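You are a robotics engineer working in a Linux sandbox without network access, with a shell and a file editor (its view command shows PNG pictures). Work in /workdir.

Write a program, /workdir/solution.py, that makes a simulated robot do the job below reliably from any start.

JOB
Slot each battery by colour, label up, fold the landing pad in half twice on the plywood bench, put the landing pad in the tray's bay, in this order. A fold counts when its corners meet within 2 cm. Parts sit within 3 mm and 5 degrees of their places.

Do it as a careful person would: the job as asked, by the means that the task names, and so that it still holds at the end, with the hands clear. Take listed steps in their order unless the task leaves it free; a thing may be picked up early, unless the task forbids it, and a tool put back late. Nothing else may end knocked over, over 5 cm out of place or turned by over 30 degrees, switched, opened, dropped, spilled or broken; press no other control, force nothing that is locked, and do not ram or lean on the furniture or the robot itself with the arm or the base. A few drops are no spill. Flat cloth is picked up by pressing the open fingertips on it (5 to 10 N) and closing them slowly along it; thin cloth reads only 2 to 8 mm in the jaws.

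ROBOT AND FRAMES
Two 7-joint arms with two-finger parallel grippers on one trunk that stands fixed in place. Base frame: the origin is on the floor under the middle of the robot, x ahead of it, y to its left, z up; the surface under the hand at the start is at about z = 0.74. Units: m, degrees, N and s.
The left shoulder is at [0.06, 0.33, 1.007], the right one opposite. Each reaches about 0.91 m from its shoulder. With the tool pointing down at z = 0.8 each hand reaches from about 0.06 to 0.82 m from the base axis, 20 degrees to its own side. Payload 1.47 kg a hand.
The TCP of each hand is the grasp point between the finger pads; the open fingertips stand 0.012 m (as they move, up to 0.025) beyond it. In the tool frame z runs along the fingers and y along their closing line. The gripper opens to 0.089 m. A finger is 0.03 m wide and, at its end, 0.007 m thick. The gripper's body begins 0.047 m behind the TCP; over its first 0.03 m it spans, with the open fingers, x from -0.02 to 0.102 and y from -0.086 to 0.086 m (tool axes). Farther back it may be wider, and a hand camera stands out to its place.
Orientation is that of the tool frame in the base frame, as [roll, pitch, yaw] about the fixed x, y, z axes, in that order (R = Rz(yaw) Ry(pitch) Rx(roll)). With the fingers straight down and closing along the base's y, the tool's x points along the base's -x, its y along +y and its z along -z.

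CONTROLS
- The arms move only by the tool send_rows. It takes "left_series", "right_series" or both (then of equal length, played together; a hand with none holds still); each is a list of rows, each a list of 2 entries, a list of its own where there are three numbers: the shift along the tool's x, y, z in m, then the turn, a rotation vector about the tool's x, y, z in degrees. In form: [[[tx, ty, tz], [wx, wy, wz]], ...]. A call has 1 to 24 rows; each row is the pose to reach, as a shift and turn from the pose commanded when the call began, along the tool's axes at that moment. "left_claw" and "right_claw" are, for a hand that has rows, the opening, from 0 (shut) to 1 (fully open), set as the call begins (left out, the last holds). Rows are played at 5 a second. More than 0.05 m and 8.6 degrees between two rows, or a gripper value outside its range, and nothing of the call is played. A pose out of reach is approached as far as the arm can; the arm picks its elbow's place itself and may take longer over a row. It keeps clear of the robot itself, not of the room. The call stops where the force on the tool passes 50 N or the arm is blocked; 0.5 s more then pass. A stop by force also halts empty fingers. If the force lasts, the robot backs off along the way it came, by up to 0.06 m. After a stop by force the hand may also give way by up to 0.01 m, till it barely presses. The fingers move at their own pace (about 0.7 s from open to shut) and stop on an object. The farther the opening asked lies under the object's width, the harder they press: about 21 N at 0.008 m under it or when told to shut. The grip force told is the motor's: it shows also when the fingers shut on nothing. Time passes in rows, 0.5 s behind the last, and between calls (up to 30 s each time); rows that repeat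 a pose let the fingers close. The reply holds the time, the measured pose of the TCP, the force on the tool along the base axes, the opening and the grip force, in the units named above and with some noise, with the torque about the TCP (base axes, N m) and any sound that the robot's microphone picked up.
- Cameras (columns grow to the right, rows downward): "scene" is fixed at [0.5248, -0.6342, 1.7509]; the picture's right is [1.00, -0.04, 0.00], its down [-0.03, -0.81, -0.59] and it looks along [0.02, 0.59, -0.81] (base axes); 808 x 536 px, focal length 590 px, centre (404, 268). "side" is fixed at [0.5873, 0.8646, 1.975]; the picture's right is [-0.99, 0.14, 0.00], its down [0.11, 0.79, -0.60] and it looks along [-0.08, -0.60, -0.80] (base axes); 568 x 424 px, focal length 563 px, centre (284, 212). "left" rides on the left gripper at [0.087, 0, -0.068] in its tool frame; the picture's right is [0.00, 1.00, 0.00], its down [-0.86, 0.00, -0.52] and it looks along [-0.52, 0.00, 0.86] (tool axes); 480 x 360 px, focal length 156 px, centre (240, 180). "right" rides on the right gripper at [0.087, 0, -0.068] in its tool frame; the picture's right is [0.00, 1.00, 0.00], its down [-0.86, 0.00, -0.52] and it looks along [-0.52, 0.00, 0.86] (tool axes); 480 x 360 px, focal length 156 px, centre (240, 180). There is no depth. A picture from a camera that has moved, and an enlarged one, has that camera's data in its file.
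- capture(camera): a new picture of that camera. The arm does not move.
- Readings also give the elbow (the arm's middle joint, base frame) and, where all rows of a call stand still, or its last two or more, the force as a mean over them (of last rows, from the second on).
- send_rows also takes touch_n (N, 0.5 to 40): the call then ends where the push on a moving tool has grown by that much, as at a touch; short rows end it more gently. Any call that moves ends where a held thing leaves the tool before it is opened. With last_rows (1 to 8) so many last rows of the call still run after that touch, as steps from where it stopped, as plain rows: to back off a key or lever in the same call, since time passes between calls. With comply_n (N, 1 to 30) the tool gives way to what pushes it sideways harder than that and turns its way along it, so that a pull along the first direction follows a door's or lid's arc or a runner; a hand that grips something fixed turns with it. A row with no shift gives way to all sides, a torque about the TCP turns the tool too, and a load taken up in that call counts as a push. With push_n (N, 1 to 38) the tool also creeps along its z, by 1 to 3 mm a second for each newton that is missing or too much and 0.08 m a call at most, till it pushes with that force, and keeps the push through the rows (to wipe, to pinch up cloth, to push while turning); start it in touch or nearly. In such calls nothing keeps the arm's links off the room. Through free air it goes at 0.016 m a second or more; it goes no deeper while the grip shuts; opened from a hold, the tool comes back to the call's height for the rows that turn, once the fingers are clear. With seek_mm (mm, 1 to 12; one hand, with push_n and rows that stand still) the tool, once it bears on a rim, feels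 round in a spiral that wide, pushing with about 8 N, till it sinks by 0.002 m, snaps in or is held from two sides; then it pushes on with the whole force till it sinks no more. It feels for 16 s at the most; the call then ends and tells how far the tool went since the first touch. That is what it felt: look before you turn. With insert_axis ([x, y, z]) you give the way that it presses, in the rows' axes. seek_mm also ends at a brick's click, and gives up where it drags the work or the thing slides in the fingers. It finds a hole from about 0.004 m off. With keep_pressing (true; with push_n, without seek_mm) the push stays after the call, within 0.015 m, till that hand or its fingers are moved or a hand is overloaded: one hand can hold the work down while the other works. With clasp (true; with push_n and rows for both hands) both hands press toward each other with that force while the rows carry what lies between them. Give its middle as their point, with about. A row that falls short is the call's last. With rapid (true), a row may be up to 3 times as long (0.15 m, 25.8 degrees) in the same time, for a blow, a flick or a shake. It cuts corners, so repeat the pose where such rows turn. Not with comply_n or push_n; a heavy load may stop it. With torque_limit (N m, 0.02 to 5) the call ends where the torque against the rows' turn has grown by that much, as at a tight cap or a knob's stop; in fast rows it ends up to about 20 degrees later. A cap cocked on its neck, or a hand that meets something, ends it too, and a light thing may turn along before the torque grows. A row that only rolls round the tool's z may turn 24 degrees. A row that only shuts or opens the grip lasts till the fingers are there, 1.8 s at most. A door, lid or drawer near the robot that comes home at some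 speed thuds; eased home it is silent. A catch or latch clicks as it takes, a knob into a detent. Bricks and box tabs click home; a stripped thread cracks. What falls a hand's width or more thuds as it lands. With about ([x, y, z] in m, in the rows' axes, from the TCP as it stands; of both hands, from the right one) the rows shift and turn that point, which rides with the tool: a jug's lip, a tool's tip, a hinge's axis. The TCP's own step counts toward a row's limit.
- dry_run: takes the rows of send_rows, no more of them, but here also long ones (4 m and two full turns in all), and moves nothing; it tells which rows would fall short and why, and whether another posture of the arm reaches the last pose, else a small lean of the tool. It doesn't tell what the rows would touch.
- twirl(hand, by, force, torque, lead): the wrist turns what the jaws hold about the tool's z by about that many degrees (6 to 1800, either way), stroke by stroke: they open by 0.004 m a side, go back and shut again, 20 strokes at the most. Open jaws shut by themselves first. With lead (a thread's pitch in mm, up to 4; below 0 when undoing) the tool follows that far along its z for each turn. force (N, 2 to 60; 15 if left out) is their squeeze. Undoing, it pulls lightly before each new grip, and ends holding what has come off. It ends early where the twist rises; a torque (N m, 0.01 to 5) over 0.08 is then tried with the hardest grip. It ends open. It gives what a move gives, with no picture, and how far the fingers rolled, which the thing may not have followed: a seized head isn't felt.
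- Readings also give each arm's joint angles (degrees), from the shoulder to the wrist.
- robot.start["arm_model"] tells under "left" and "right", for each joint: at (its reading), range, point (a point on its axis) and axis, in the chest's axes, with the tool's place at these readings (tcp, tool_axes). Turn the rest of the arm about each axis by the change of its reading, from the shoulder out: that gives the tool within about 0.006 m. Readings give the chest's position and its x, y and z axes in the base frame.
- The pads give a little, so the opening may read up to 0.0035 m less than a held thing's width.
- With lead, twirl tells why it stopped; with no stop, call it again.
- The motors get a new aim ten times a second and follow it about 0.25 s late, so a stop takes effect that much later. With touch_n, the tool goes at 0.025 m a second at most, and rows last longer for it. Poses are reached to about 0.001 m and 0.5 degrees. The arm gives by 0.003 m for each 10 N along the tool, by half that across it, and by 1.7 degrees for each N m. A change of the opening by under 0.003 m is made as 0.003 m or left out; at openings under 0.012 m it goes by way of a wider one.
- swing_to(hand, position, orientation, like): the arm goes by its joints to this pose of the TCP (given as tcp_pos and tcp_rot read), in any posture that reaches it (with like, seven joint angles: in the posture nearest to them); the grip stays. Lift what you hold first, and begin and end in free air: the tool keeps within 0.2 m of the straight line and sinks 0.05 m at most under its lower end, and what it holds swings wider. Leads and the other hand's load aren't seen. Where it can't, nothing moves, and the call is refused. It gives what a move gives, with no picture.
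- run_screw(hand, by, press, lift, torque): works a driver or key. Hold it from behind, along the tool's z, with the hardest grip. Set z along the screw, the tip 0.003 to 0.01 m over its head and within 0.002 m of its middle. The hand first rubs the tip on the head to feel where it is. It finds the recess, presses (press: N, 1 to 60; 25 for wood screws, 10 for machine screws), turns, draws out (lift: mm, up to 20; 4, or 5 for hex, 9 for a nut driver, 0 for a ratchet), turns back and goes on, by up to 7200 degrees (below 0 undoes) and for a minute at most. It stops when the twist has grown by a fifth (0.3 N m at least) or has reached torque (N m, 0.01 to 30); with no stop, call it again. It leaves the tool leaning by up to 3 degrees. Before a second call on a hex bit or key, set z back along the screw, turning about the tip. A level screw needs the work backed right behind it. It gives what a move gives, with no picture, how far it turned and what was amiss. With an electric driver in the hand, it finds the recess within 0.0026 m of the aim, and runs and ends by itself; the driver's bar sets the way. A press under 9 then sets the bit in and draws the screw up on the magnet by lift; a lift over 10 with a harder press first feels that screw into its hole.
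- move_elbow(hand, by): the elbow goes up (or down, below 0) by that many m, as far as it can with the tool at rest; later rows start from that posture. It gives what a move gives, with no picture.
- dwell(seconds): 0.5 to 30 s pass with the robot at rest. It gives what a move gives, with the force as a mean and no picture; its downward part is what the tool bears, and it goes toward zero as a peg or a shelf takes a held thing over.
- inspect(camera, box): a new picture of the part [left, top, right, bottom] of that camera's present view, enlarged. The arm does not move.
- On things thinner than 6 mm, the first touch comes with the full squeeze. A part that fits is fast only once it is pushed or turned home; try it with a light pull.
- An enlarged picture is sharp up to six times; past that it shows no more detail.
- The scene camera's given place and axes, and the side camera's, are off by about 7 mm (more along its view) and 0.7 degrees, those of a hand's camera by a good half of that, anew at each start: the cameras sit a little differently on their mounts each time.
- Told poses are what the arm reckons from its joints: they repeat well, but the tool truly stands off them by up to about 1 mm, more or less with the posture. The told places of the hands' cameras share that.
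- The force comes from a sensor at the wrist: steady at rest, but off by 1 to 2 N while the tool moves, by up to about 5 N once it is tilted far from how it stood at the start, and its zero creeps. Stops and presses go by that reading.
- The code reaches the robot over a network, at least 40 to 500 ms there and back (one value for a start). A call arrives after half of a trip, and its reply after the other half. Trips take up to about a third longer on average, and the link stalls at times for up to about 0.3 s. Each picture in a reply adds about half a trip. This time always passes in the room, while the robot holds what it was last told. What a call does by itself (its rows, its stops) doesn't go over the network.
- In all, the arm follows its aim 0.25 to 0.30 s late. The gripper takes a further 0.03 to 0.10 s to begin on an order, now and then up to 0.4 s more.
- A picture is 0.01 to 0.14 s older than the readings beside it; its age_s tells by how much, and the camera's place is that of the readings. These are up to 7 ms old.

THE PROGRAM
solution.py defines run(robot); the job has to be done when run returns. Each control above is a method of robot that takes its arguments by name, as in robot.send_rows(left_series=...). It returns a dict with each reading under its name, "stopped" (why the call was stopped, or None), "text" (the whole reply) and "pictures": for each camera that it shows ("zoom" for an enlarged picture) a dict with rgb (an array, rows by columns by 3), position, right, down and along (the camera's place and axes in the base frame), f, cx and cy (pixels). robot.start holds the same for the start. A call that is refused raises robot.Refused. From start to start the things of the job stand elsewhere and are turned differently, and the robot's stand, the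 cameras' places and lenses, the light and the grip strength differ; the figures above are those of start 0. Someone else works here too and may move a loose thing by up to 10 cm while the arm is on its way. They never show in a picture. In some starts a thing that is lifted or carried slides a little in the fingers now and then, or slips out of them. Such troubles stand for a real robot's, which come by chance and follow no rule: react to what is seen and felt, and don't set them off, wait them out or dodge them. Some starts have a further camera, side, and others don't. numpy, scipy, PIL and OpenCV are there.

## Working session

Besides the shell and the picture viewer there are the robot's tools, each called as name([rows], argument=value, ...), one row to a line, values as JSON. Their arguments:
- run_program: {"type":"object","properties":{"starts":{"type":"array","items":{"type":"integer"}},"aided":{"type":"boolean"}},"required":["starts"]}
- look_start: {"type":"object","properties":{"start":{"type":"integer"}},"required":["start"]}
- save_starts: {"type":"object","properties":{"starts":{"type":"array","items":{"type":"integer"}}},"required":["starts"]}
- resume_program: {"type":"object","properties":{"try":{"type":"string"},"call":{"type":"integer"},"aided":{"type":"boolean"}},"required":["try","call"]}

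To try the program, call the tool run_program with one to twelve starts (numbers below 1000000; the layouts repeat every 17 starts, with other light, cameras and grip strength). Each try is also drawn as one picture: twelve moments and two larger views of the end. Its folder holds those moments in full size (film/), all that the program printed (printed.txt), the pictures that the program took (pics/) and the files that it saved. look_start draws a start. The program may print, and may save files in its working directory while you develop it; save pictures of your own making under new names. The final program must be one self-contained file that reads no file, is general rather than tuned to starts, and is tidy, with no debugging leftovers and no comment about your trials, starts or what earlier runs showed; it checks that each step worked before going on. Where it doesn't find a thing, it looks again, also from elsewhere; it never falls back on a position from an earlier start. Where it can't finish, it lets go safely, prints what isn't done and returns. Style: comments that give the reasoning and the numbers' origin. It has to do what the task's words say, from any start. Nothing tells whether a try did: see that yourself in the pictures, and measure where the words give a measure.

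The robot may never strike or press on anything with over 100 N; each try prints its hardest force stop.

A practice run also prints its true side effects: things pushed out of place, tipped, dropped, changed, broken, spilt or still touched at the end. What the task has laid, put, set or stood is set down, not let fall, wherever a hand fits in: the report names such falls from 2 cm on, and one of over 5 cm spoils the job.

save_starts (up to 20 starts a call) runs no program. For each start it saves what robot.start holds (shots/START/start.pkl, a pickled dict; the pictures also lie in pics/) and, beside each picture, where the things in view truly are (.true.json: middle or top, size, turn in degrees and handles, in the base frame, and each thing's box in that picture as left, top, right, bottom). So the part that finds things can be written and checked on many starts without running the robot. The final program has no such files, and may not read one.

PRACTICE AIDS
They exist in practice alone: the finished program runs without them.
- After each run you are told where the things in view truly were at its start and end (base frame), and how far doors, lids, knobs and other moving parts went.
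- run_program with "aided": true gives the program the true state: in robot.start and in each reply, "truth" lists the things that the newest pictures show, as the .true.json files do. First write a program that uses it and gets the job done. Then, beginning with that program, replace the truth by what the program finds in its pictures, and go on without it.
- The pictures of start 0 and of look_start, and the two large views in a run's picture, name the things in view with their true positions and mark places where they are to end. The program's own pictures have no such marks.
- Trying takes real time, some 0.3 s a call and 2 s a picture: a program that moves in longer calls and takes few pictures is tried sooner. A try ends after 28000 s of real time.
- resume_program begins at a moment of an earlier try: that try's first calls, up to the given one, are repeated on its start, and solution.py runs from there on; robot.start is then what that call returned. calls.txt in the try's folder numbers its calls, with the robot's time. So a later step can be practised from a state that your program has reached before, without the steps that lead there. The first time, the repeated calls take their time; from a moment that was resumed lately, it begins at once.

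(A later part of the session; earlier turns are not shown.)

View /tmp/m0.png

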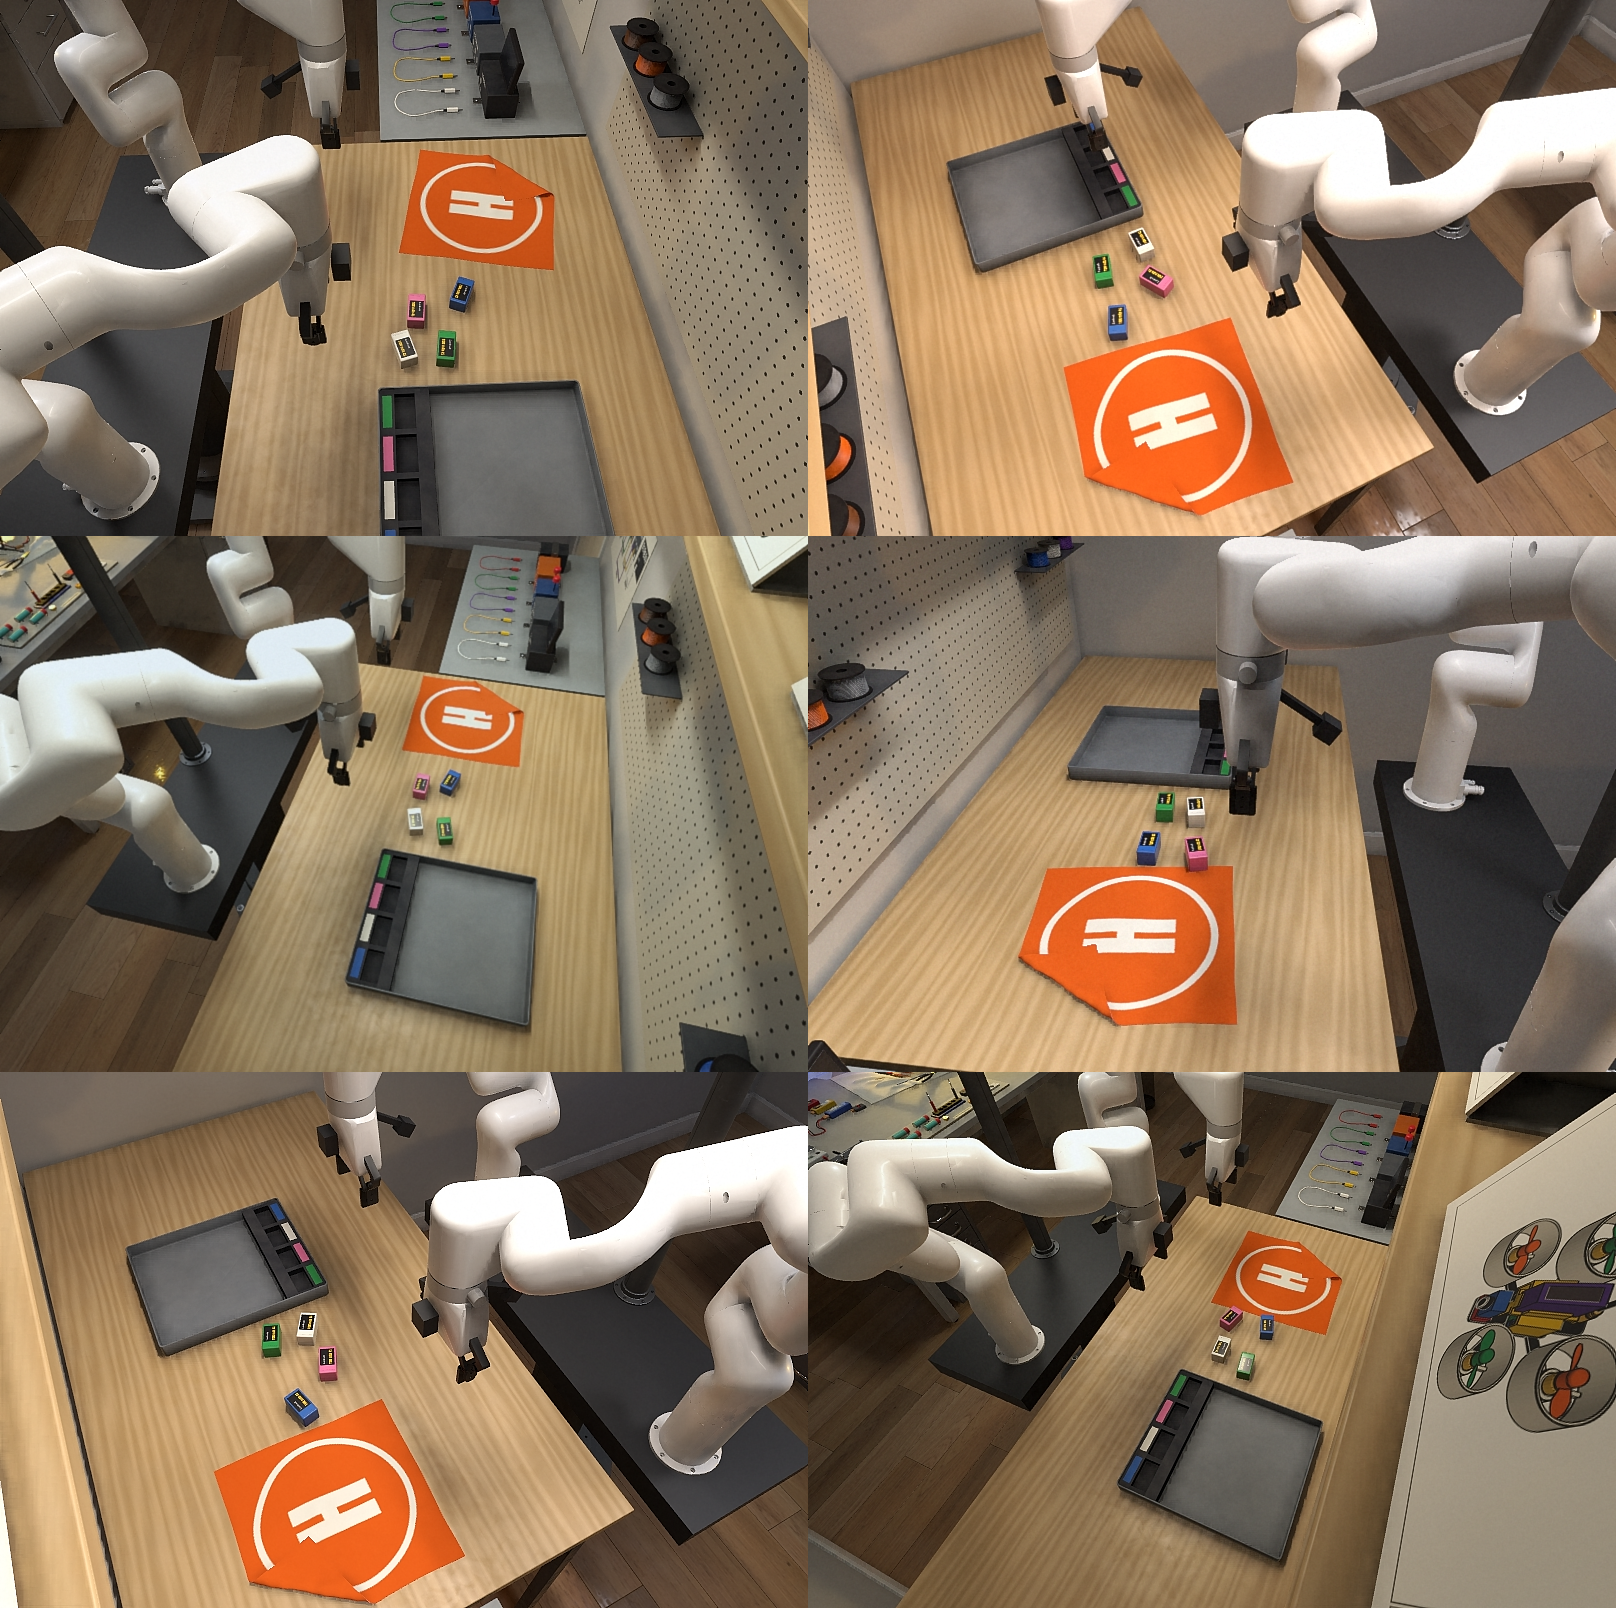

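View /tmp/m1.png

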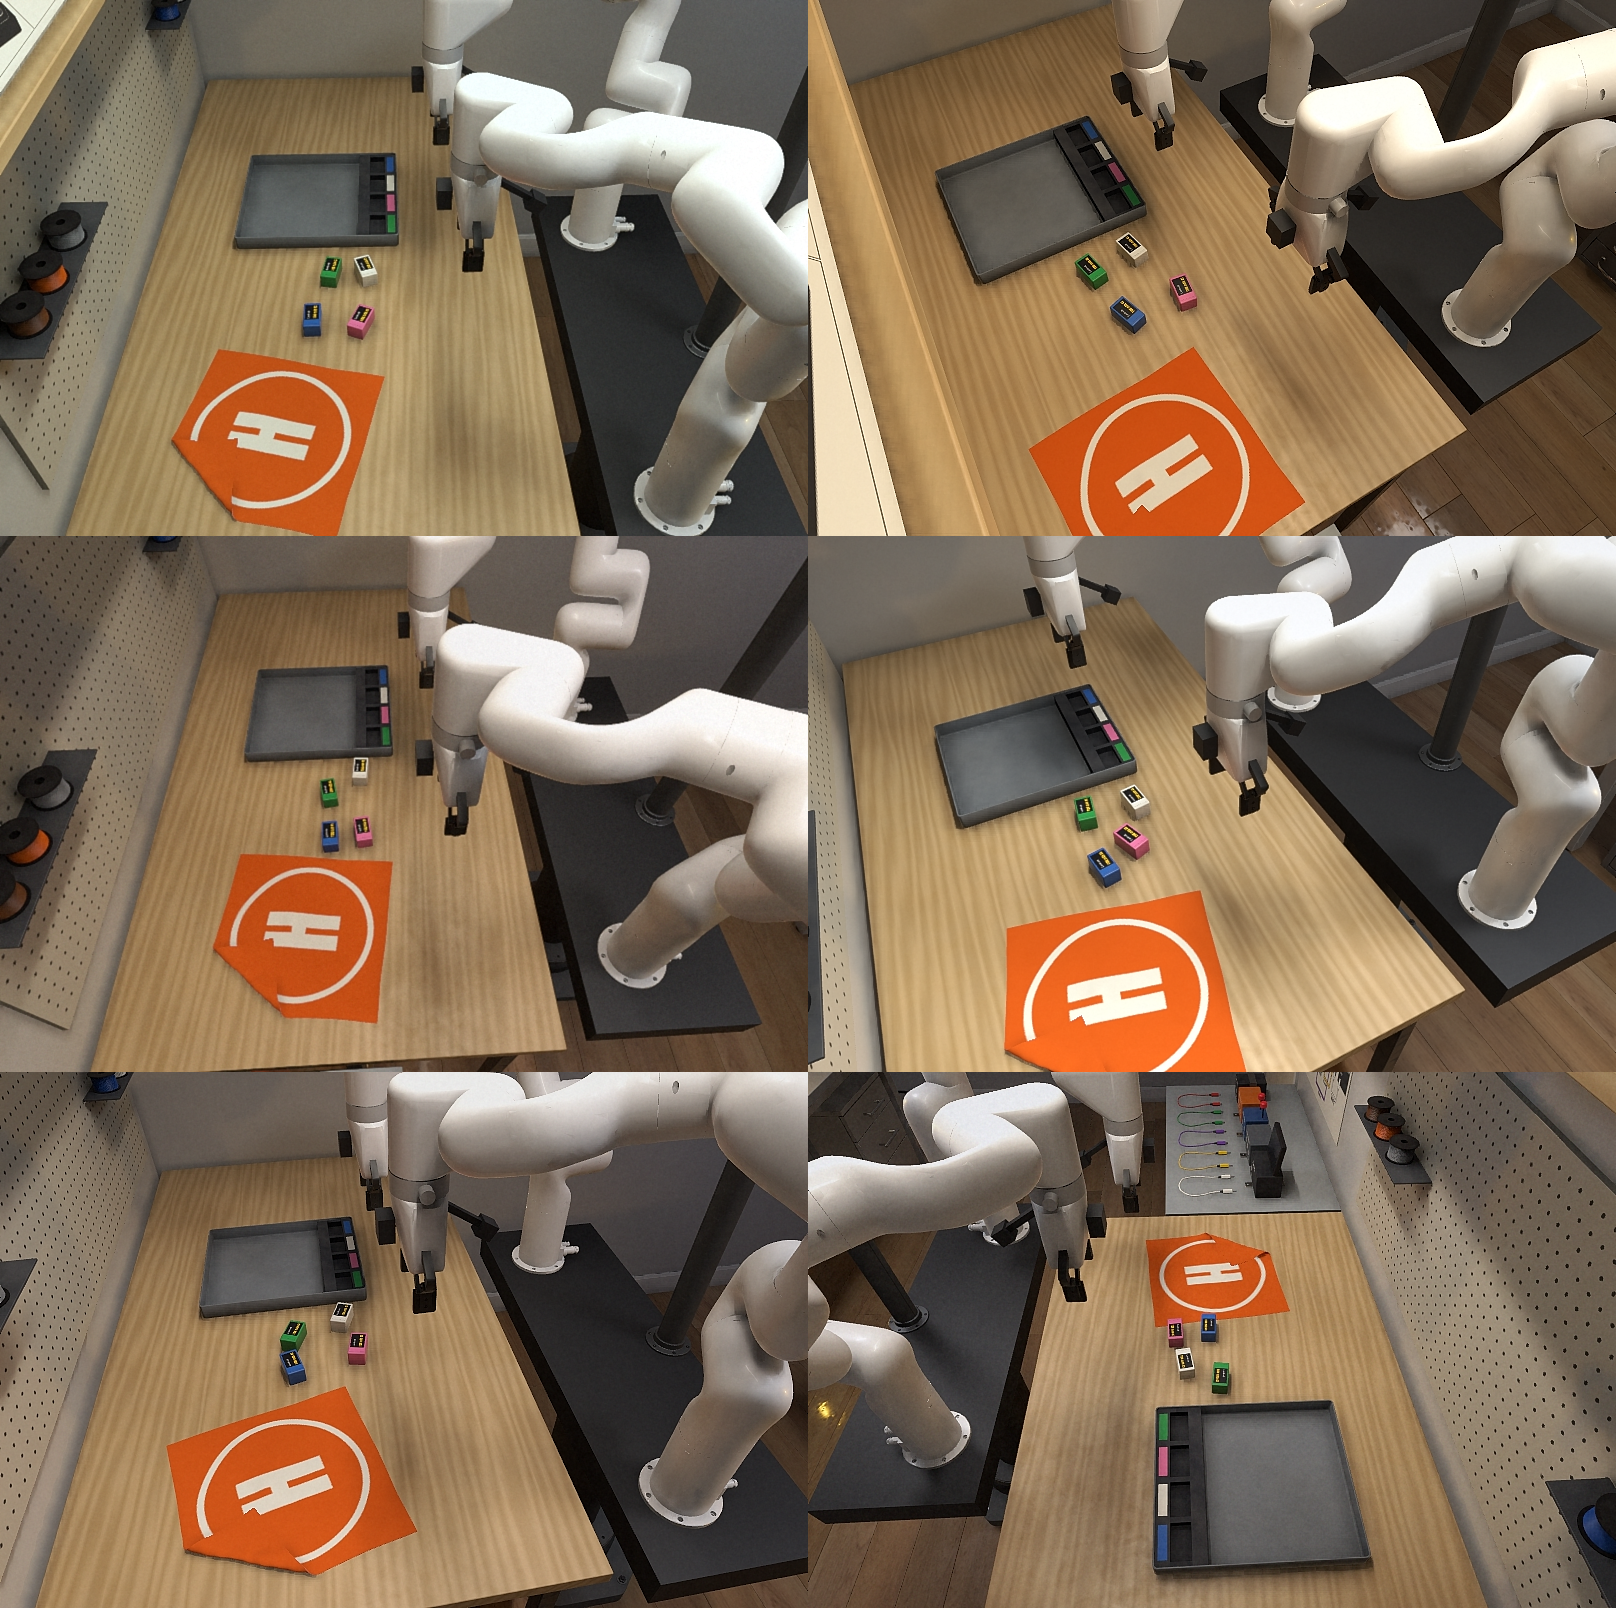

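View /tmp/m2.png

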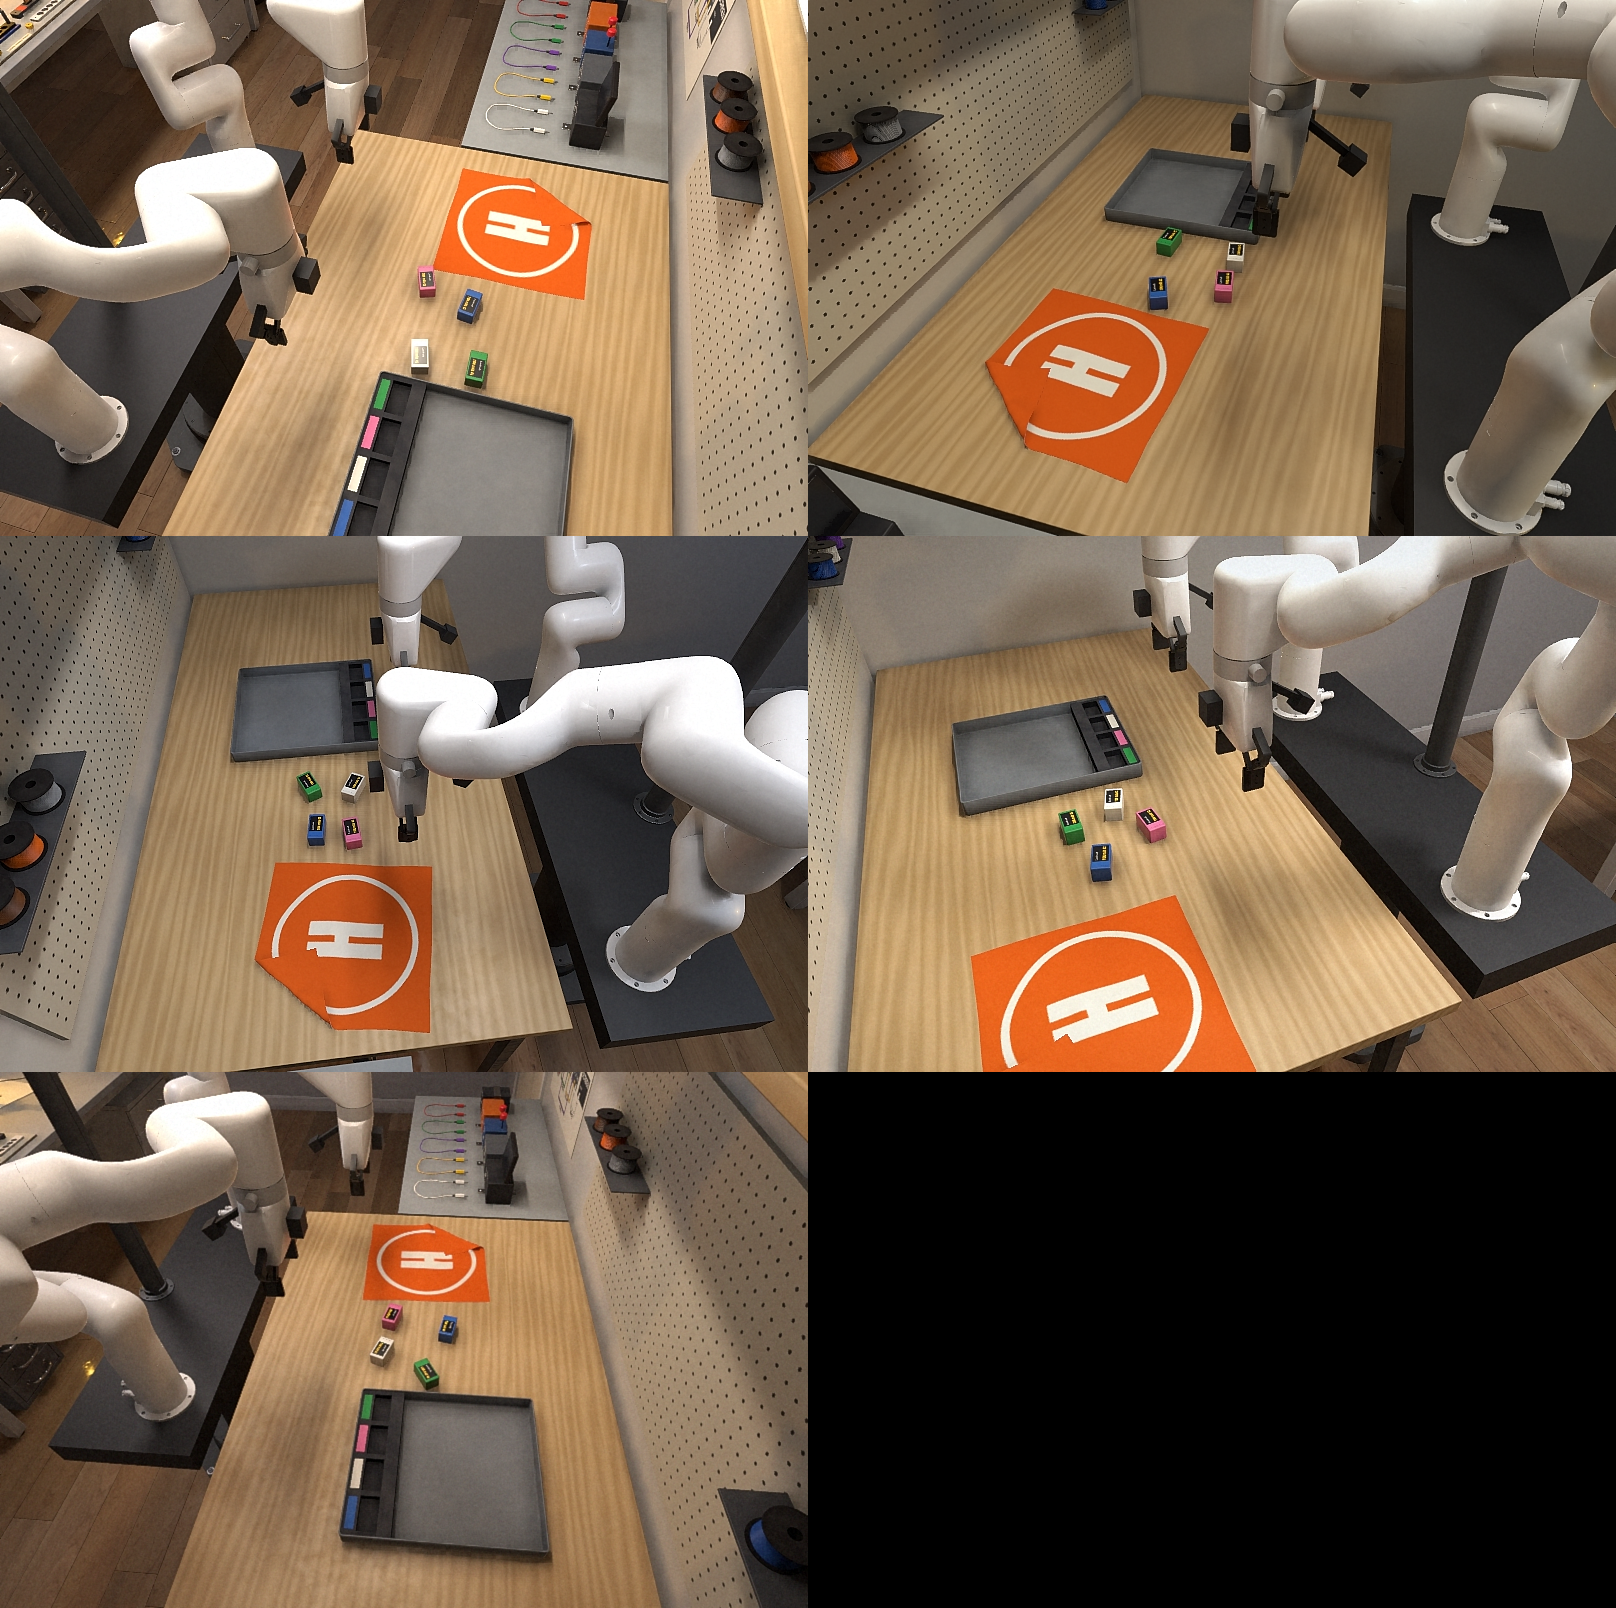

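```bash
mkdir -p /workdir/dev; cd /workdir; cat > dev/base.py <<'EOF'
import numpy as np, cv2, time, pickle
from scipy.spatial.transform import Rotation as Rot

def down(yaw=0.0, lean=0.0):
    """tool down; yaw 0: tool x = -base x. lean>0: fingers point away along heading"""
    return Rot.from_euler('z', yaw, degrees=True) * Rot.from_euler('y', -lean, degrees=True) * Rot.from_euler('xyz', [180, 0, 180], degrees=True)

class R:
    def __init__(s, robot):
        s.r = robot; s.last = robot.start
    def pose(s, h):
        return np.array(s.last[h+'_tcp_pos']), Rot.from_euler('xyz', s.last[h+'_tcp_rot'], degrees=True)
    def rows(s, h, p, r, n):
        p0, r0 = s.pose(h)
        d = r0.inv().apply(np.array(p)-p0); w = (r0.inv()*r).as_rotvec(degrees=True)
        return [[list(map(float,d*k/n)), list(map(float,w*k/n))] for k in range(1, n+1)]
    def move(s, h, p, r=None, claw=None, step=0.045, n=None, **kw):
        while True:
            p0, r0 = s.pose(h)
            rr = r0 if r is None else r
            nn = n or max(1, int(np.ceil(max(np.linalg.norm(np.array(p)-p0)/step, np.degrees((r0.inv()*rr).magnitude())/8))))
            rows = s.rows(h, p, rr, nn)
            a = {h+'_series': rows[:24]}
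            if claw is not None: a[h+'_claw'] = claw
            s.last = s.r.send_rows(**a, **kw)
            if nn <= 24 or s.last['stopped']: break
        return s.last
    def show(s, h, tag=''):
        l = s.last
        print(tag, 't', l['time_s'], h, l[h+'_tcp_pos'], l[h+'_tcp_rot'], 'F', l[h+'_ft_force'], 'w', l[h+'_grip_width'], l[h+'_finger_force'], 'stop', l['stopped'], list(l.get('pictures',{})))
def proj(pic, P):
    d = np.asarray(P, float) - pic['position']
    z = d @ pic['along']
    return np.stack([pic['cx'] + pic['f']*(d @ pic['right'])/z, pic['cy'] + pic['f']*(d @ pic['down'])/z], -1)
def thing(rep, name):
    for t in rep['truth'] if isinstance(rep['truth'], list) else rep['truth']['things']:
        if t['name'] == name: return t
EOF
cat > dev/e1.py <<'EOF'
def run(robot):
    r = R(robot)
    print(robot.start['truth'])
    print([m for m in dir(robot) if not m.startswith('_')])
    tray = thing(robot.start, 'grey field tray'); pad = thing(robot.start, 'landing pad')
    c = np.array(tray['centre'])
    sc = robot.start['pictures']['scene']
    for P,hw in [(c+[-0.14,0,0],110), (thing(robot.start,'green flight pack')['centre'],50), (pad['own_corners'][3],60)]:
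        u = proj(sc, P)
        box = [int(max(0,u[0]-hw)), int(max(0,u[1]-hw)), int(min(808,u[0]+hw)), int(min(536,u[1]+hw))]
        t=time.time(); z = robot.inspect(camera='scene', box=box); print(time.time()-t, z['text']); print({k:(v if k!='rgb' else v.shape) for k,v in z['pictures']['zoom'].items()})
    t=time.time(); r.move('right', [c[0]-0.14, c[1], 0.90], down(0)); print(time.time()-t); print(r.last['text']); r.show('right'); print(r.last.keys())
    z = robot.capture(camera='right'); print(z['text'])
    z = robot.inspect(camera='right', box=[120,60,360,240]); print(z['text']);print({k:(v if k!='rgb' else v.shape) for k,v in z['pictures']['zoom'].items()})
    r.move('right', [c[0]-0.14, c[1]+0.04, 0.83], down(0)); r.show('right')
    z = robot.inspect(camera='right', box=[120,60,360,240])
    r.move('right', [c[0]-0.14, c[1]+0.04, 0.90], down(90)); r.show('right')
    z = robot.inspect(camera='right', box=[120,60,360,240])
    g = np.array(thing(robot.start,'green flight pack')['centre'])
    r.move('right', [g[0], g[1], 0.86], down(0)); r.show('right')
    z = robot.inspect(camera='right', box=[120,60,360,240])
    g = np.array(pad['own_corners'][3])
    r.move('left', [g[0], g[1]+0.04, 0.88], down(0)); r.show('left')
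    z = robot.inspect(camera='left', box=[120,60,360,240])
    r.move('left', [g[0], g[1]+0.04, 0.79], down(0)); r.show('left')
    z = robot.inspect(camera='left', box=[120,60,360,240])
EOF
cat dev/base.py dev/e1.py > solution.py
```

```text
(no output)
```

run_program(starts=[2], aided=true)

```text
start 2: the program ran to its end; ended at 15 s after 16 calls; force stops 0; side effects: none; picture: runs/002_start2/film.png
truly, at the start (base frame, m): green flight pack middle [0.625, -0.108, 0.756], turned -74.0 degrees; pink flight pack middle [0.543, 0.014, 0.756], turned -91.0 degrees; white flight pack middle [0.549, -0.097, 0.756], turned -73.0 degrees; blue flight pack middle [0.615, 0.042, 0.756], turned -106.0 degrees; landing pad middle [0.62, 0.303, 0.741], its own corners [[0.458, 0.467, 0.741], [0.461, 0.14, 0.741], [0.791, 0.148, 0.741], [0.677, 0.327, 0.741]], 88% lying open; plywood bench top [0.625, -0.225, 0.74], turned -90.0 degrees; tray's bay top [0.714, -0.35, 0.744], turned -90.0 degrees; grey field tray middle [0.67, -0.35, 0.758], turned -90.0 degrees
truly, at the end (base frame, m): green flight pack middle [0.625, -0.108, 0.756], turned -74.0 degrees; pink flight pack middle [0.543, 0.014, 0.756], turned -91.0 degrees; white flight pack middle [0.549, -0.097, 0.756], turned -73.0 degrees; blue flight pack middle [0.615, 0.042, 0.756], turned -106.0 degrees; landing pad middle [0.62, 0.303, 0.741], its own corners [[0.458, 0.467, 0.741], [0.461, 0.14, 0.741], [0.791, 0.148, 0.741], [0.677, 0.327, 0.741]], 88% lying open; plywood bench top [0.625, -0.225, 0.74], turned -90.0 degrees; tray's bay top [0.714, -0.35, 0.744], turned -90.0 degrees; white plug middle [0.698, 0.595, 0.746], turned -90.0 degrees; grey field tray middle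 [0.67, -0.35, 0.758], turned -90.0 degrees; white lead middle [0.6, 0.635, 0.742]; white plug middle [0.698, 0.675, 0.746], turned -90.0 degrees; yellow plug middle [0.698, 0.74, 0.746], turned -90.0 degrees; yellow lead middle [0.6, 0.78, 0.742]
 it has an f, cx and cy of its own
{'position': array([ 0.6595, -0.6899,  1.6993]), 'right': array([0.9771, 0.2127, 0.    ]), 'down': array([ 0.1758, -0.8074, -0.5632]), 'along': array([-0.1198,  0.5503, -0.8263]), 'f': 2013.6, 'cx': 60.1, 'cy': 683.4, 'age_s': 0.016, 'rgb': (536, 808, 3)}
1.726604700088501
time_s: 2.3
left_tcp_pos: [0.4228, 0.189, 1.0422]
left_tcp_rot: [-180.0, 0.0, -179.9]
left_ft_force: [0.2, 0.1, -0.2]
left_wrist_torque: [-0.02, 0.03, 0.0]
left_grip_width: 0.0887
left_finger_force: 0.0
left_joint angles: [38.9, -18.2, -15.2, 122.3, -4.9, 75.3, -154.2]
left_elbow: [0.0349, 0.3681, 1.3011]
right_tcp_pos: [0.5292, -0.35, 0.8999]
right_tcp_rot: [179.9, -0.1, -179.9]
right_ft_force: [0.3, 0.1, -0.1]
right_wrist_torque: [-0.01, 0.03, -0.01]
right_grip_width: 0.0887
right_finger_force: 0.1
right_joint angles: [101.2, -25.9, -97.4, 121.6, -30.4, 58.8, -160.2]
right_elbow: [0.137, -0.452, 1.268]
right joints allow a turn about the tool's z of: [350.0, -30.0]
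chest position: [0.0001, 0.0003, 1.0071]
chest axes: [[1.0, 0.0, 0.0], [0.0, 1.0, -0.0001], [0.0, 0.0001, 1.0]]
 t 2.3 right [0.5292, -0.35, 0.8999] [179.9, -0.1, -179.9] F [0.3, 0.1, -0.1] w 0.0887 0.1 stop None []
dict_keys(['stopped', 'text', 'time_s', 'left_tcp_pos', 'left_tcp_rot', 'left_ft_force', 'left_wrist_torque', 'left_grip_width', 'left_finger_force', 'left_joint angles', 'left_elbow', 'right_tcp_pos', 'right_tcp_rot', 'right_ft_force', 'right_wrist_torque', 'right_grip_width', 'right_finger_force', 'right_joint angles', 'right_elbow', "right joints allow a turn about the tool's z of", 'chest position', 'chest axes', 'truth', 'pictures'])
taken
2.00 times; it has an f, cx and cy of its own
{'position': array([ 0.4417, -0.3512,  0.9673]), 'right': array([ 1.e-04,  1.e+00, -2.e-04]), 'down': array([ 8.548e-01, -1.000e-04,  5.190e-01]), 'along': array([ 5.190e-01, -2.000e-04, -8.548e-01]), 'f': 311.0, 'cx': 240.0, 'cy': 240.0, 'age_s': 0.029, 'rgb': (360, 480, 3)}
 t 3.6 right [0.5304, -0.3107, 0.8302] [-180.0, -0.1, 180.0] F [0.3, 0.0, 0.1] w 0.0887 0.0 stop None []
 t 5.8 right [0.5312, -0.3106, 0.8669] [-179.8, 0.3, -133.0] F [0.1, 0.0, 0.1] w 0.0887 0.1 stop None []
 t 8.6 right [0.6239, -0.1076, 0.8592] [-179.8, 0.0, -179.7] F [-0.1, 0.0, 0.0] w 0.0887 0.2 stop None []
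 t 12.2 left [0.6769, 0.3661, 0.8803] [-180.0, 0.0, -179.9] F [0.1, 0.0, -0.3] w 0.0887 0.0 stop None []
 t 14.4 left [0.6778, 0.3686, 0.7903] [-180.0, 0.0, -179.9] F [-0.1, -0.2, 0.0] w 0.0887 0.0 stop None []
```

```bash
cd /workdir/runs/002_start2; ls . pics film; cat calls.txt; head -c 3000 printed.txt; python3 -c "
from PIL import Image
import glob
fs=sorted(glob.glob('pics/*zoom*.png'))
print(fs,[Image.open(f).size for f in fs])
im=Image.new('RGB',(808*2,536*2))
for i,f in enumerate(fs[:3]): im.paste(Image.open(f),((i%2)*808,(i//2)*536))
im.save('/tmp/a.png')
im=Image.new('RGB',(480*3,360*2))
for i,f in enumerate(fs[3:]): im.paste(Image.open(f),((i%3)*480,(i//3)*360))
im.save('/tmp/b.png')
"
```

```text
.:
calls.txt
film
film.png
pics
printed.txt
solution.py

film:
00_0s.png
01_0s.png
02_6s.png
03_6s.png
04_6s.png
05_6s.png
06_12s.png
07_12s.png
08_12s.png
09_12s.png
10_15s.png
11_15s.png

pics:
000_left.json
000_left.png
000_right.json
000_right.png
000_scene.json
000_scene.png
000_side.json
000_side.png
001_zoom.json
001_zoom.png
002_zoom.json
002_zoom.png
003_zoom.json
003_zoom.png
005_right.json
005_right.png
006_zoom.json
006_zoom.png
008_zoom.json
008_zoom.png
011_zoom.json
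011_zoom.png
013_zoom.json
013_zoom.png
016_zoom.json
016_zoom.png
018_zoom.json
018_zoom.png
1 0.1 s inspect
2 0.3 s inspect
3 0.4 s inspect
4 2.3 s send_rows
5 2.4 s capture
6 2.5 s inspect
7 3.6 s send_rows
8 3.8 s inspect
9 5.8 s send_rows
10 5.9 s inspect
11 8.6 s send_rows
12 8.8 s inspect
13 12.2 s send_rows
14 12.3 s inspect
15 14.4 s send_rows
16 14.5 s inspect
[{'name': 'green flight pack', 'centre': [0.625, -0.108, 0.756], 'size': [0.062, 0.034, 0.033], 'yaw': -74.0, 'tilt': 0, 'foot_top_z': [0.74, 0.773]}, {'name': 'pink flight pack', 'centre': [0.543, 0.014, 0.756], 'size': [0.062, 0.034, 0.033], 'yaw': -91.0, 'tilt': 0, 'foot_top_z': [0.74, 0.773]}, {'name': 'white flight pack', 'centre': [0.549, -0.097, 0.756], 'size': [0.062, 0.034, 0.033], 'yaw': -73.0, 'tilt': 0, 'foot_top_z': [0.74, 0.773]}, {'name': 'blue flight pack', 'centre': [0.615, 0.042, 0.756], 'size': [0.062, 0.034, 0.033], 'yaw': -106.0, 'tilt': 0, 'foot_top_z': [0.74, 0.773]}, {'name': 'landing pad', 'centre': [0.62, 0.303, 0.741], 'corners': [[0.458, 0.467, 0.741], [0.461, 0.14, 0.741], [0.791, 0.148, 0.741], [0.782, 0.361, 0.75]], 'top_z': 0.752, 'own_corners': [[0.458, 0.467, 0.741], [0.461, 0.14, 0.741], [0.791, 0.148, 0.741], [0.677, 0.327, 0.741]], 'lies_open': 0.88}, {'name': 'plywood bench', 'top': [0.625, -0.225, 0.74], 'size': [1.41, 0.8], 'yaw': -90.0}, {'name': "tray's bay", 'top': [0.714, -0.35, 0.744], 'size': [0.302, 0.264], 'yaw': -90.0}, {'name': 'grey field tray', 'centre': [0.67, -0.35, 0.758], 'size': [0.31, 0.36, 0.036], 'yaw': -90.0, 'tilt': 0, 'foot_top_z': [0.74, 0.776]}]
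['Refused', 'start']
1.2891173362731934 2.44 times; it has an f, cx and cy of its own
{'position': array([ 0.6595, -0.6899,  1.6993]), 'right': array([0.9771, 0.2127, 0.    ]), 'down': array([ 0.1758, -0.8074, -0.5632]), 'along': array([-0.1198,  0.5503, -0.8263]), 'f': 1098.3, 'cx': 464.9, 'cy': 7.3, 'age_s': 0.038, 'rgb': (536, 808, 3)}
0.9185717105865479 5.36 times; it has an f, cx and cy of its own
{'position': array([ 0.6595, -0.6899,  1.6993]), 'right': array([0.9771, 0.2127, 0.    ]), 'down': array([ 0.1758, -0.8074, -0.5632]), 'along': array([-0.1198,  0.5503, -0.8263]), 'f': 2416.4, 'cx': 211.0, 'cy': 150.1, 'age_s': 0.032, 'rgb': (536, 808, 3)}
0.8403632640838623 4.47 times; it has an f, cx and cy of its own
{'position': array([ 0.6595, -0.6899,  1.6993]), 'right': array([0.9771, 0.2127, 0.    ]), 'down': array([ 0.1758, -0.8074, -0.5632]), 'along': array([-0.1198,  0.5503, -0.8263]), 'f': 2013.6, 'cx': 60.1, 'cy': 683.4, 'age_s': 0.016, 'rgb': (536, 808, 3)}
1.726604700088501
time_s: 2.3
left_tcp_pos: [0.4228, 0.189, 1.0422]
left_tcp_rot: [-180.0, 0.0, -179.9]
left_ft_force: [0.2, 0.1, -0.2]
left_wrist_torque: [-0.02, 0.03, 0.0]
left_grip_width: 0.0887
left_finger_force: 0.0
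left_joint angles: [38.9, -18.2, -15.2, 122.3, -4.9, 75.3, -154.2]
left_elbow: [0.0349, 0.3681, 1.3011]
right_tcp_pos: [0.5292, -0.35, 0.8999]
right_tcp_rot: [179.9, -0.1, -179.9]
right_ft_force: [0.3, 0.1, -0.1]
right_wrist_torque: [-0.01, 0.03, -0.01]
right_grip_width: 0.0887
right_finger_force: 0.1
right_joint angles: [101.2, -25.9, -97.4, 121.6, -30.4, 58.8, -160.2]
right_elbow: [0.137, -0.452, 1.268]
right joints allow a turn about the tool's z of: [350.0, -30.0]
chest position: [0.0001, 0.0003, 1.0071]
chest axes: [[1.0, 0.0, 0.0], [0.0, 1.0, -0.0001], [['pics/001_zoom.png', 'pics/002_zoom.png', 'pics/003_zoom.png', 'pics/006_zoom.png', 'pics/008_zoom.png', 'pics/011_zoom.png', 'pics/013_zoom.png', 'pics/016_zoom.png', 'pics/018_zoom.png'] [(808, 536), (808, 536), (808, 536), (480, 360), (480, 360), (480, 360), (480, 360), (480, 360), (480, 360)]
```

View /tmp/a.png

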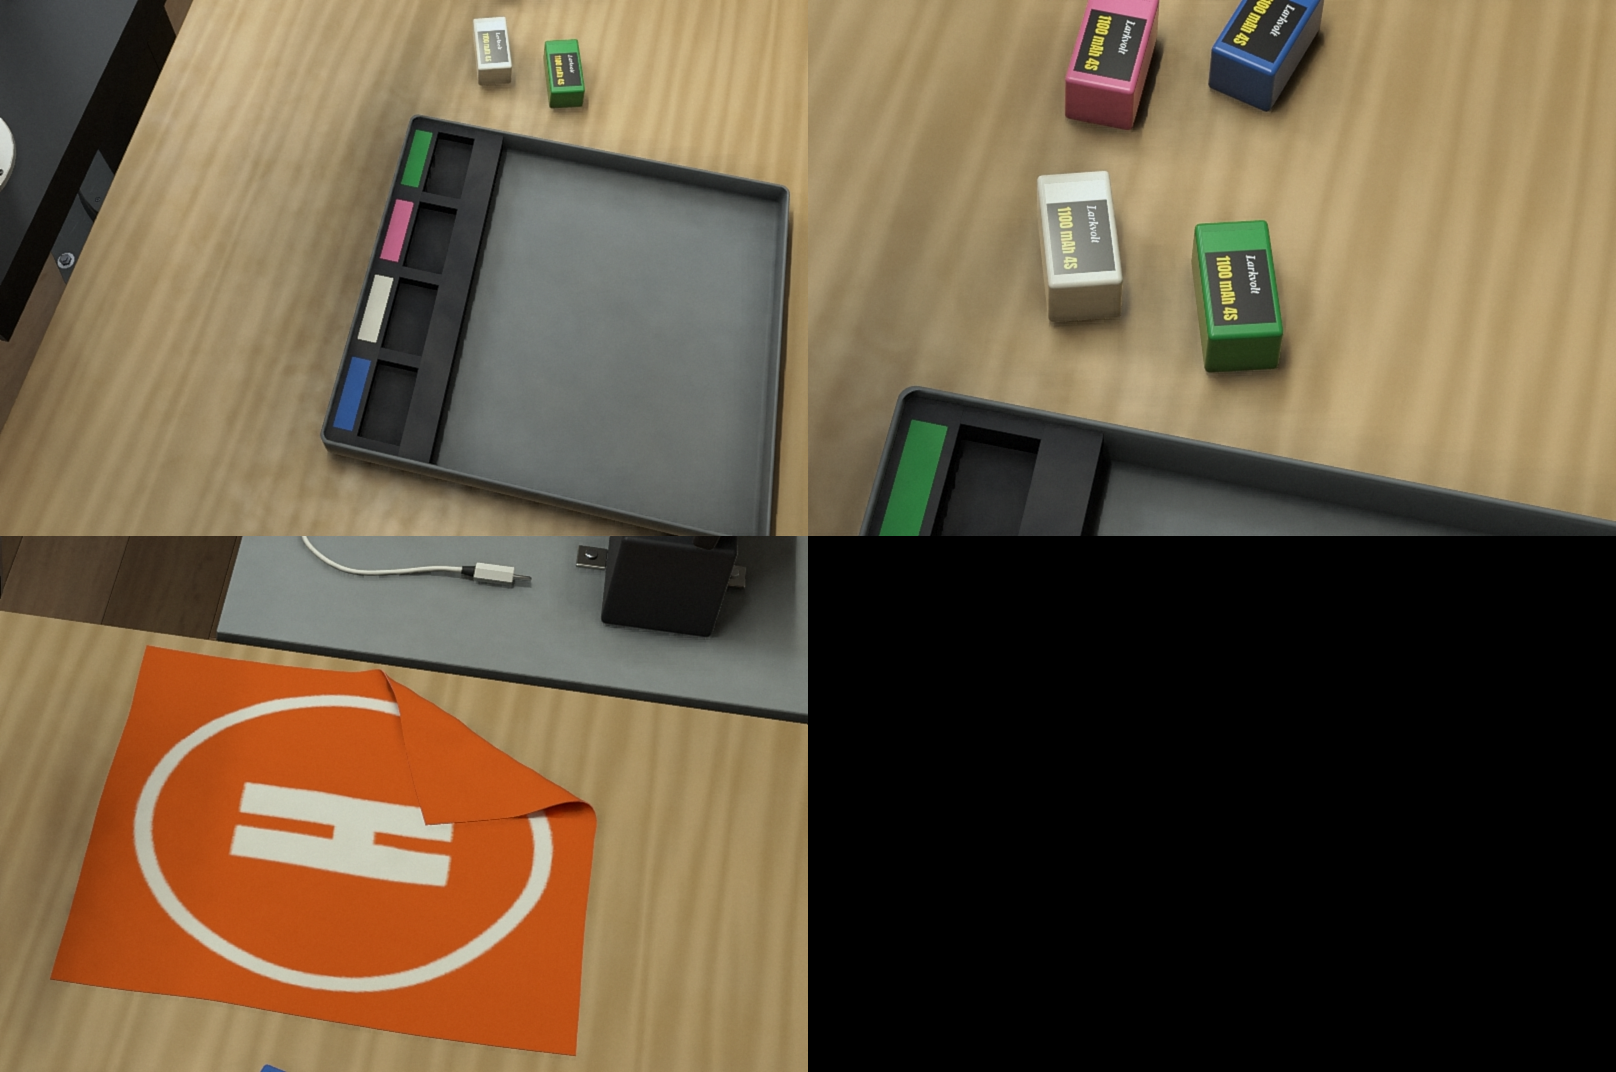

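View /tmp/b.png

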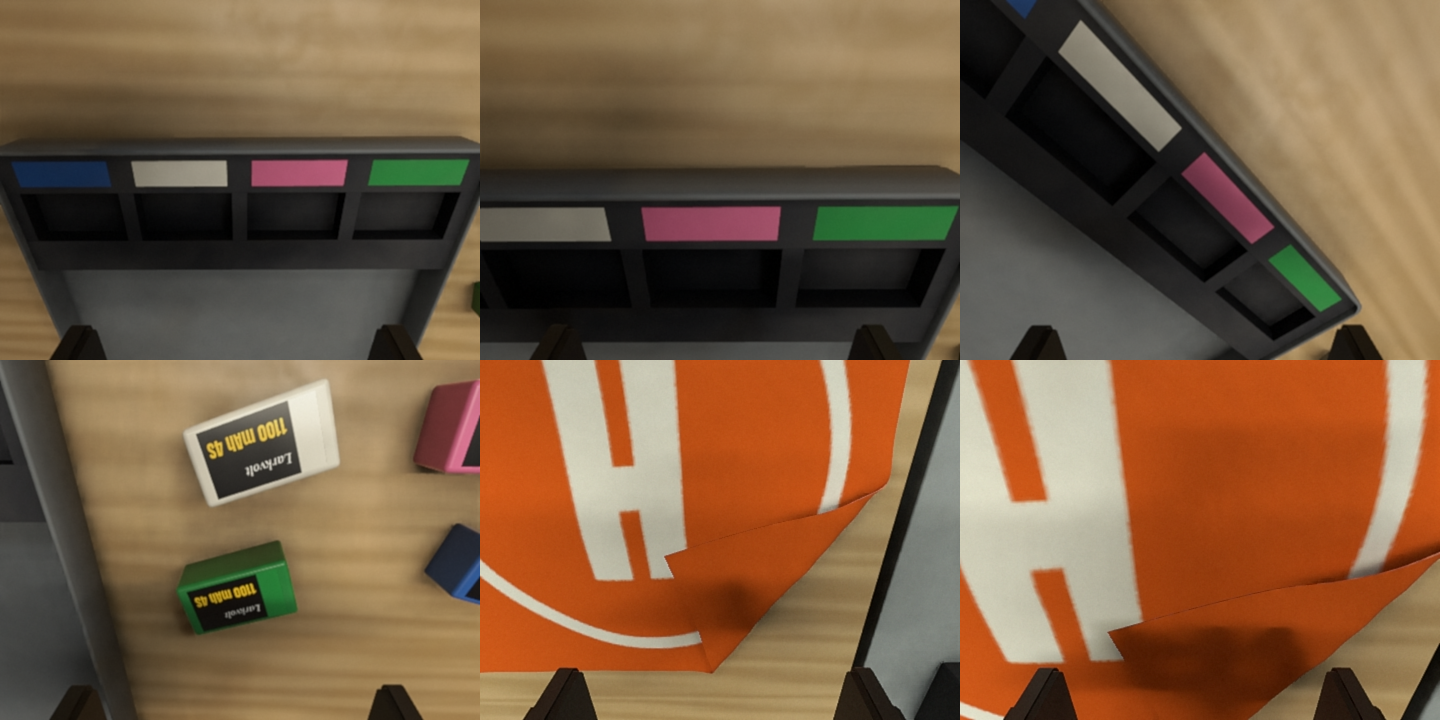

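```bash
cd /workdir; cat >> dev/base.py <<'EOF'

def both(r, tl=None, tr=None, n=None, step=0.045, claw=None, **kw):
    """tl/tr: list of (p, rot) waypoints, one per row"""
    a = {}
    for h, t in (('left', tl), ('right', tr)):
        if t is None: continue
        p0, r0 = r.pose(h)
        a[h+'_series'] = [[list(map(float, r0.inv().apply(np.array(p)-p0))), list(map(float, (r0.inv()*q).as_rotvec(degrees=True)))] for p, q in t]
        if claw is not None: a[h+'_claw'] = claw
    r.last = r.r.send_rows(**a, **kw)
    return r.last
def line(r, h, p, q, n):
    p0, r0 = r.pose(h); w = (r0.inv()*q).as_rotvec()
    return [(p0+(np.array(p)-p0)*k/n, r0*Rot.from_rotvec(w*k/n)) for k in range(1, n+1)]
def go2(r, pl, ql, pr, qr, step=0.045, **kw):
    n = 1
    for h, p, q in (('left', pl, ql), ('right', pr, qr)):
        p0, r0 = r.pose(h)
        n = max(n, int(np.ceil(max(np.linalg.norm(np.array(p)-p0)/step, np.degrees((r0.inv()*q).magnitude())/8))))
    n = min(n, 24)
    return both(r, line(r, 'left', pl, ql, n), line(r, 'right', pr, qr, n), **kw)
STILL = [[0,0,0],[0,0,0]]
def zoom(robot, cam, P, half):
    sc = robot.start['pictures'].get(cam) if 'pictures' in robot.start else None
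    if sc is None:
        if cam not in CAMS: CAMS[cam] = robot.capture(camera=cam)['pictures'][cam]
        sc = CAMS[cam]
    H, W = sc['rgb'].shape[:2]
    u = proj(sc, P); hw = half*sc['f']/((np.array(P)-sc['position'])@sc['along'])
    hh = hw*H/W
    cx = np.clip(u[0], hw, W-hw); cy = np.clip(u[1], hh, H-hh)
    z = robot.inspect(camera=cam, box=[int(cx-hw), int(cy-hh), int(cx+hw), int(cy+hh)])
    return z
CAMS = {}
def padinfo(z, tag=''):
    t = thing(z, 'landing pad')
    if t is None: print(tag, 'no pad'); return
    print(tag, 'own', t.get('own_corners'), 'open', t.get('lies_open'), 'top', t.get('top_z'), {k:v for k,v in t.items() if k not in ('name','own_corners','lies_open','top_z','corners')})
    return t
EOF
cat > dev/mont.py <<'EOF'
import sys, glob
from PIL import Image, ImageDraw
def mont(fs, out, cols=3, w=530):
    ims=[Image.open(f).convert('RGB') for f in fs]
    h=max(int(i.size[1]*w/i.size[0]) for i in ims)
    M=Image.new('RGB',(cols*w,((len(ims)+cols-1)//cols)*h))
    for k,(i,f) in enumerate(zip(ims,fs)):
        i=i.resize((w,int(i.size[1]*w/i.size[0])),Image.LANCZOS)
        ImageDraw.Draw(i).text((3,3),'/'.join(f.split('/')[-3:]),fill=(0,255,255))
        M.paste(i,((k%cols)*w,(k//cols)*h))
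    M.save(out)
if __name__=='__main__':
    cols=int(sys.argv[1]); w=int(sys.argv[2])
    mont(sys.argv[3:], '/tmp/a.png', cols, w)
EOF
cat > dev/e2.py <<'EOF'
def run(robot):
    r = R(robot)
    pad = thing(robot.start, 'landing pad')
    C = np.array(pad['own_corners'])
    ey = C[0]-C[1]; ey[2]=0; ey/=np.linalg.norm(ey); ex = np.array([ey[1],-ey[0],0])
    yaw = np.degrees(np.arctan2(ex[1],ex[0]))
    # closing along ex
    ql = down(yaw+90); qr = down(yaw-90)
    gl = C[0]+0.025*ex-0.02*ey; gr = C[1]+0.025*ex+0.02*ey
    up = np.array([0,0,1.])
    go2(r, gl+0.10*up, ql, gr+0.10*up, qr, claw=0.45); r.show('left'); r.show('right'); print(r.last['text'])
    go2(r, gl+0.04*up, ql, gr+0.04*up, qr); r.show('left'); r.show('right')
    for h,g in (('left',gl),('right',gr)):
        r.move(h, g+0.005*up, step=0.005, touch_n=3); r.show(h)
    zoom(robot,'scene',gl,0.12)
    t=time.time()
    for c in (0.45,0.35,0.25,0.15,0.07,0.0):
        r.last = robot.send_rows(left_series=[STILL]*3, right_series=[STILL]*3, left_claw=c, right_claw=c, push_n=7)
        r.show('left',c); r.show('right',c)
    print('real', time.time()-t)
    padinfo(zoom(robot,'scene',gl,0.12))
    robot.capture(camera='left'); robot.capture(camera='right')
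    go2(r, gl+0.06*up, ql, gr+0.06*up, qr, step=0.02); r.show('left'); r.show('right')
    padinfo(zoom(robot,'scene',gl,0.12))
    robot.capture(camera='left'); robot.capture(camera='right')
    t=time.time()
    go2(r, gl+0.38*up+0.1*ex, ql, gr+0.38*up+0.1*ex, qr, step=0.03); r.show('left'); r.show('right')
    print('real', time.time()-t)
    padinfo(robot.capture(camera='scene'))
    robot.dwell(seconds=2)
    padinfo(robot.capture(camera='side'))
EOF
cat dev/base.py dev/e2.py > solution.py
```

```text
(no output)
```

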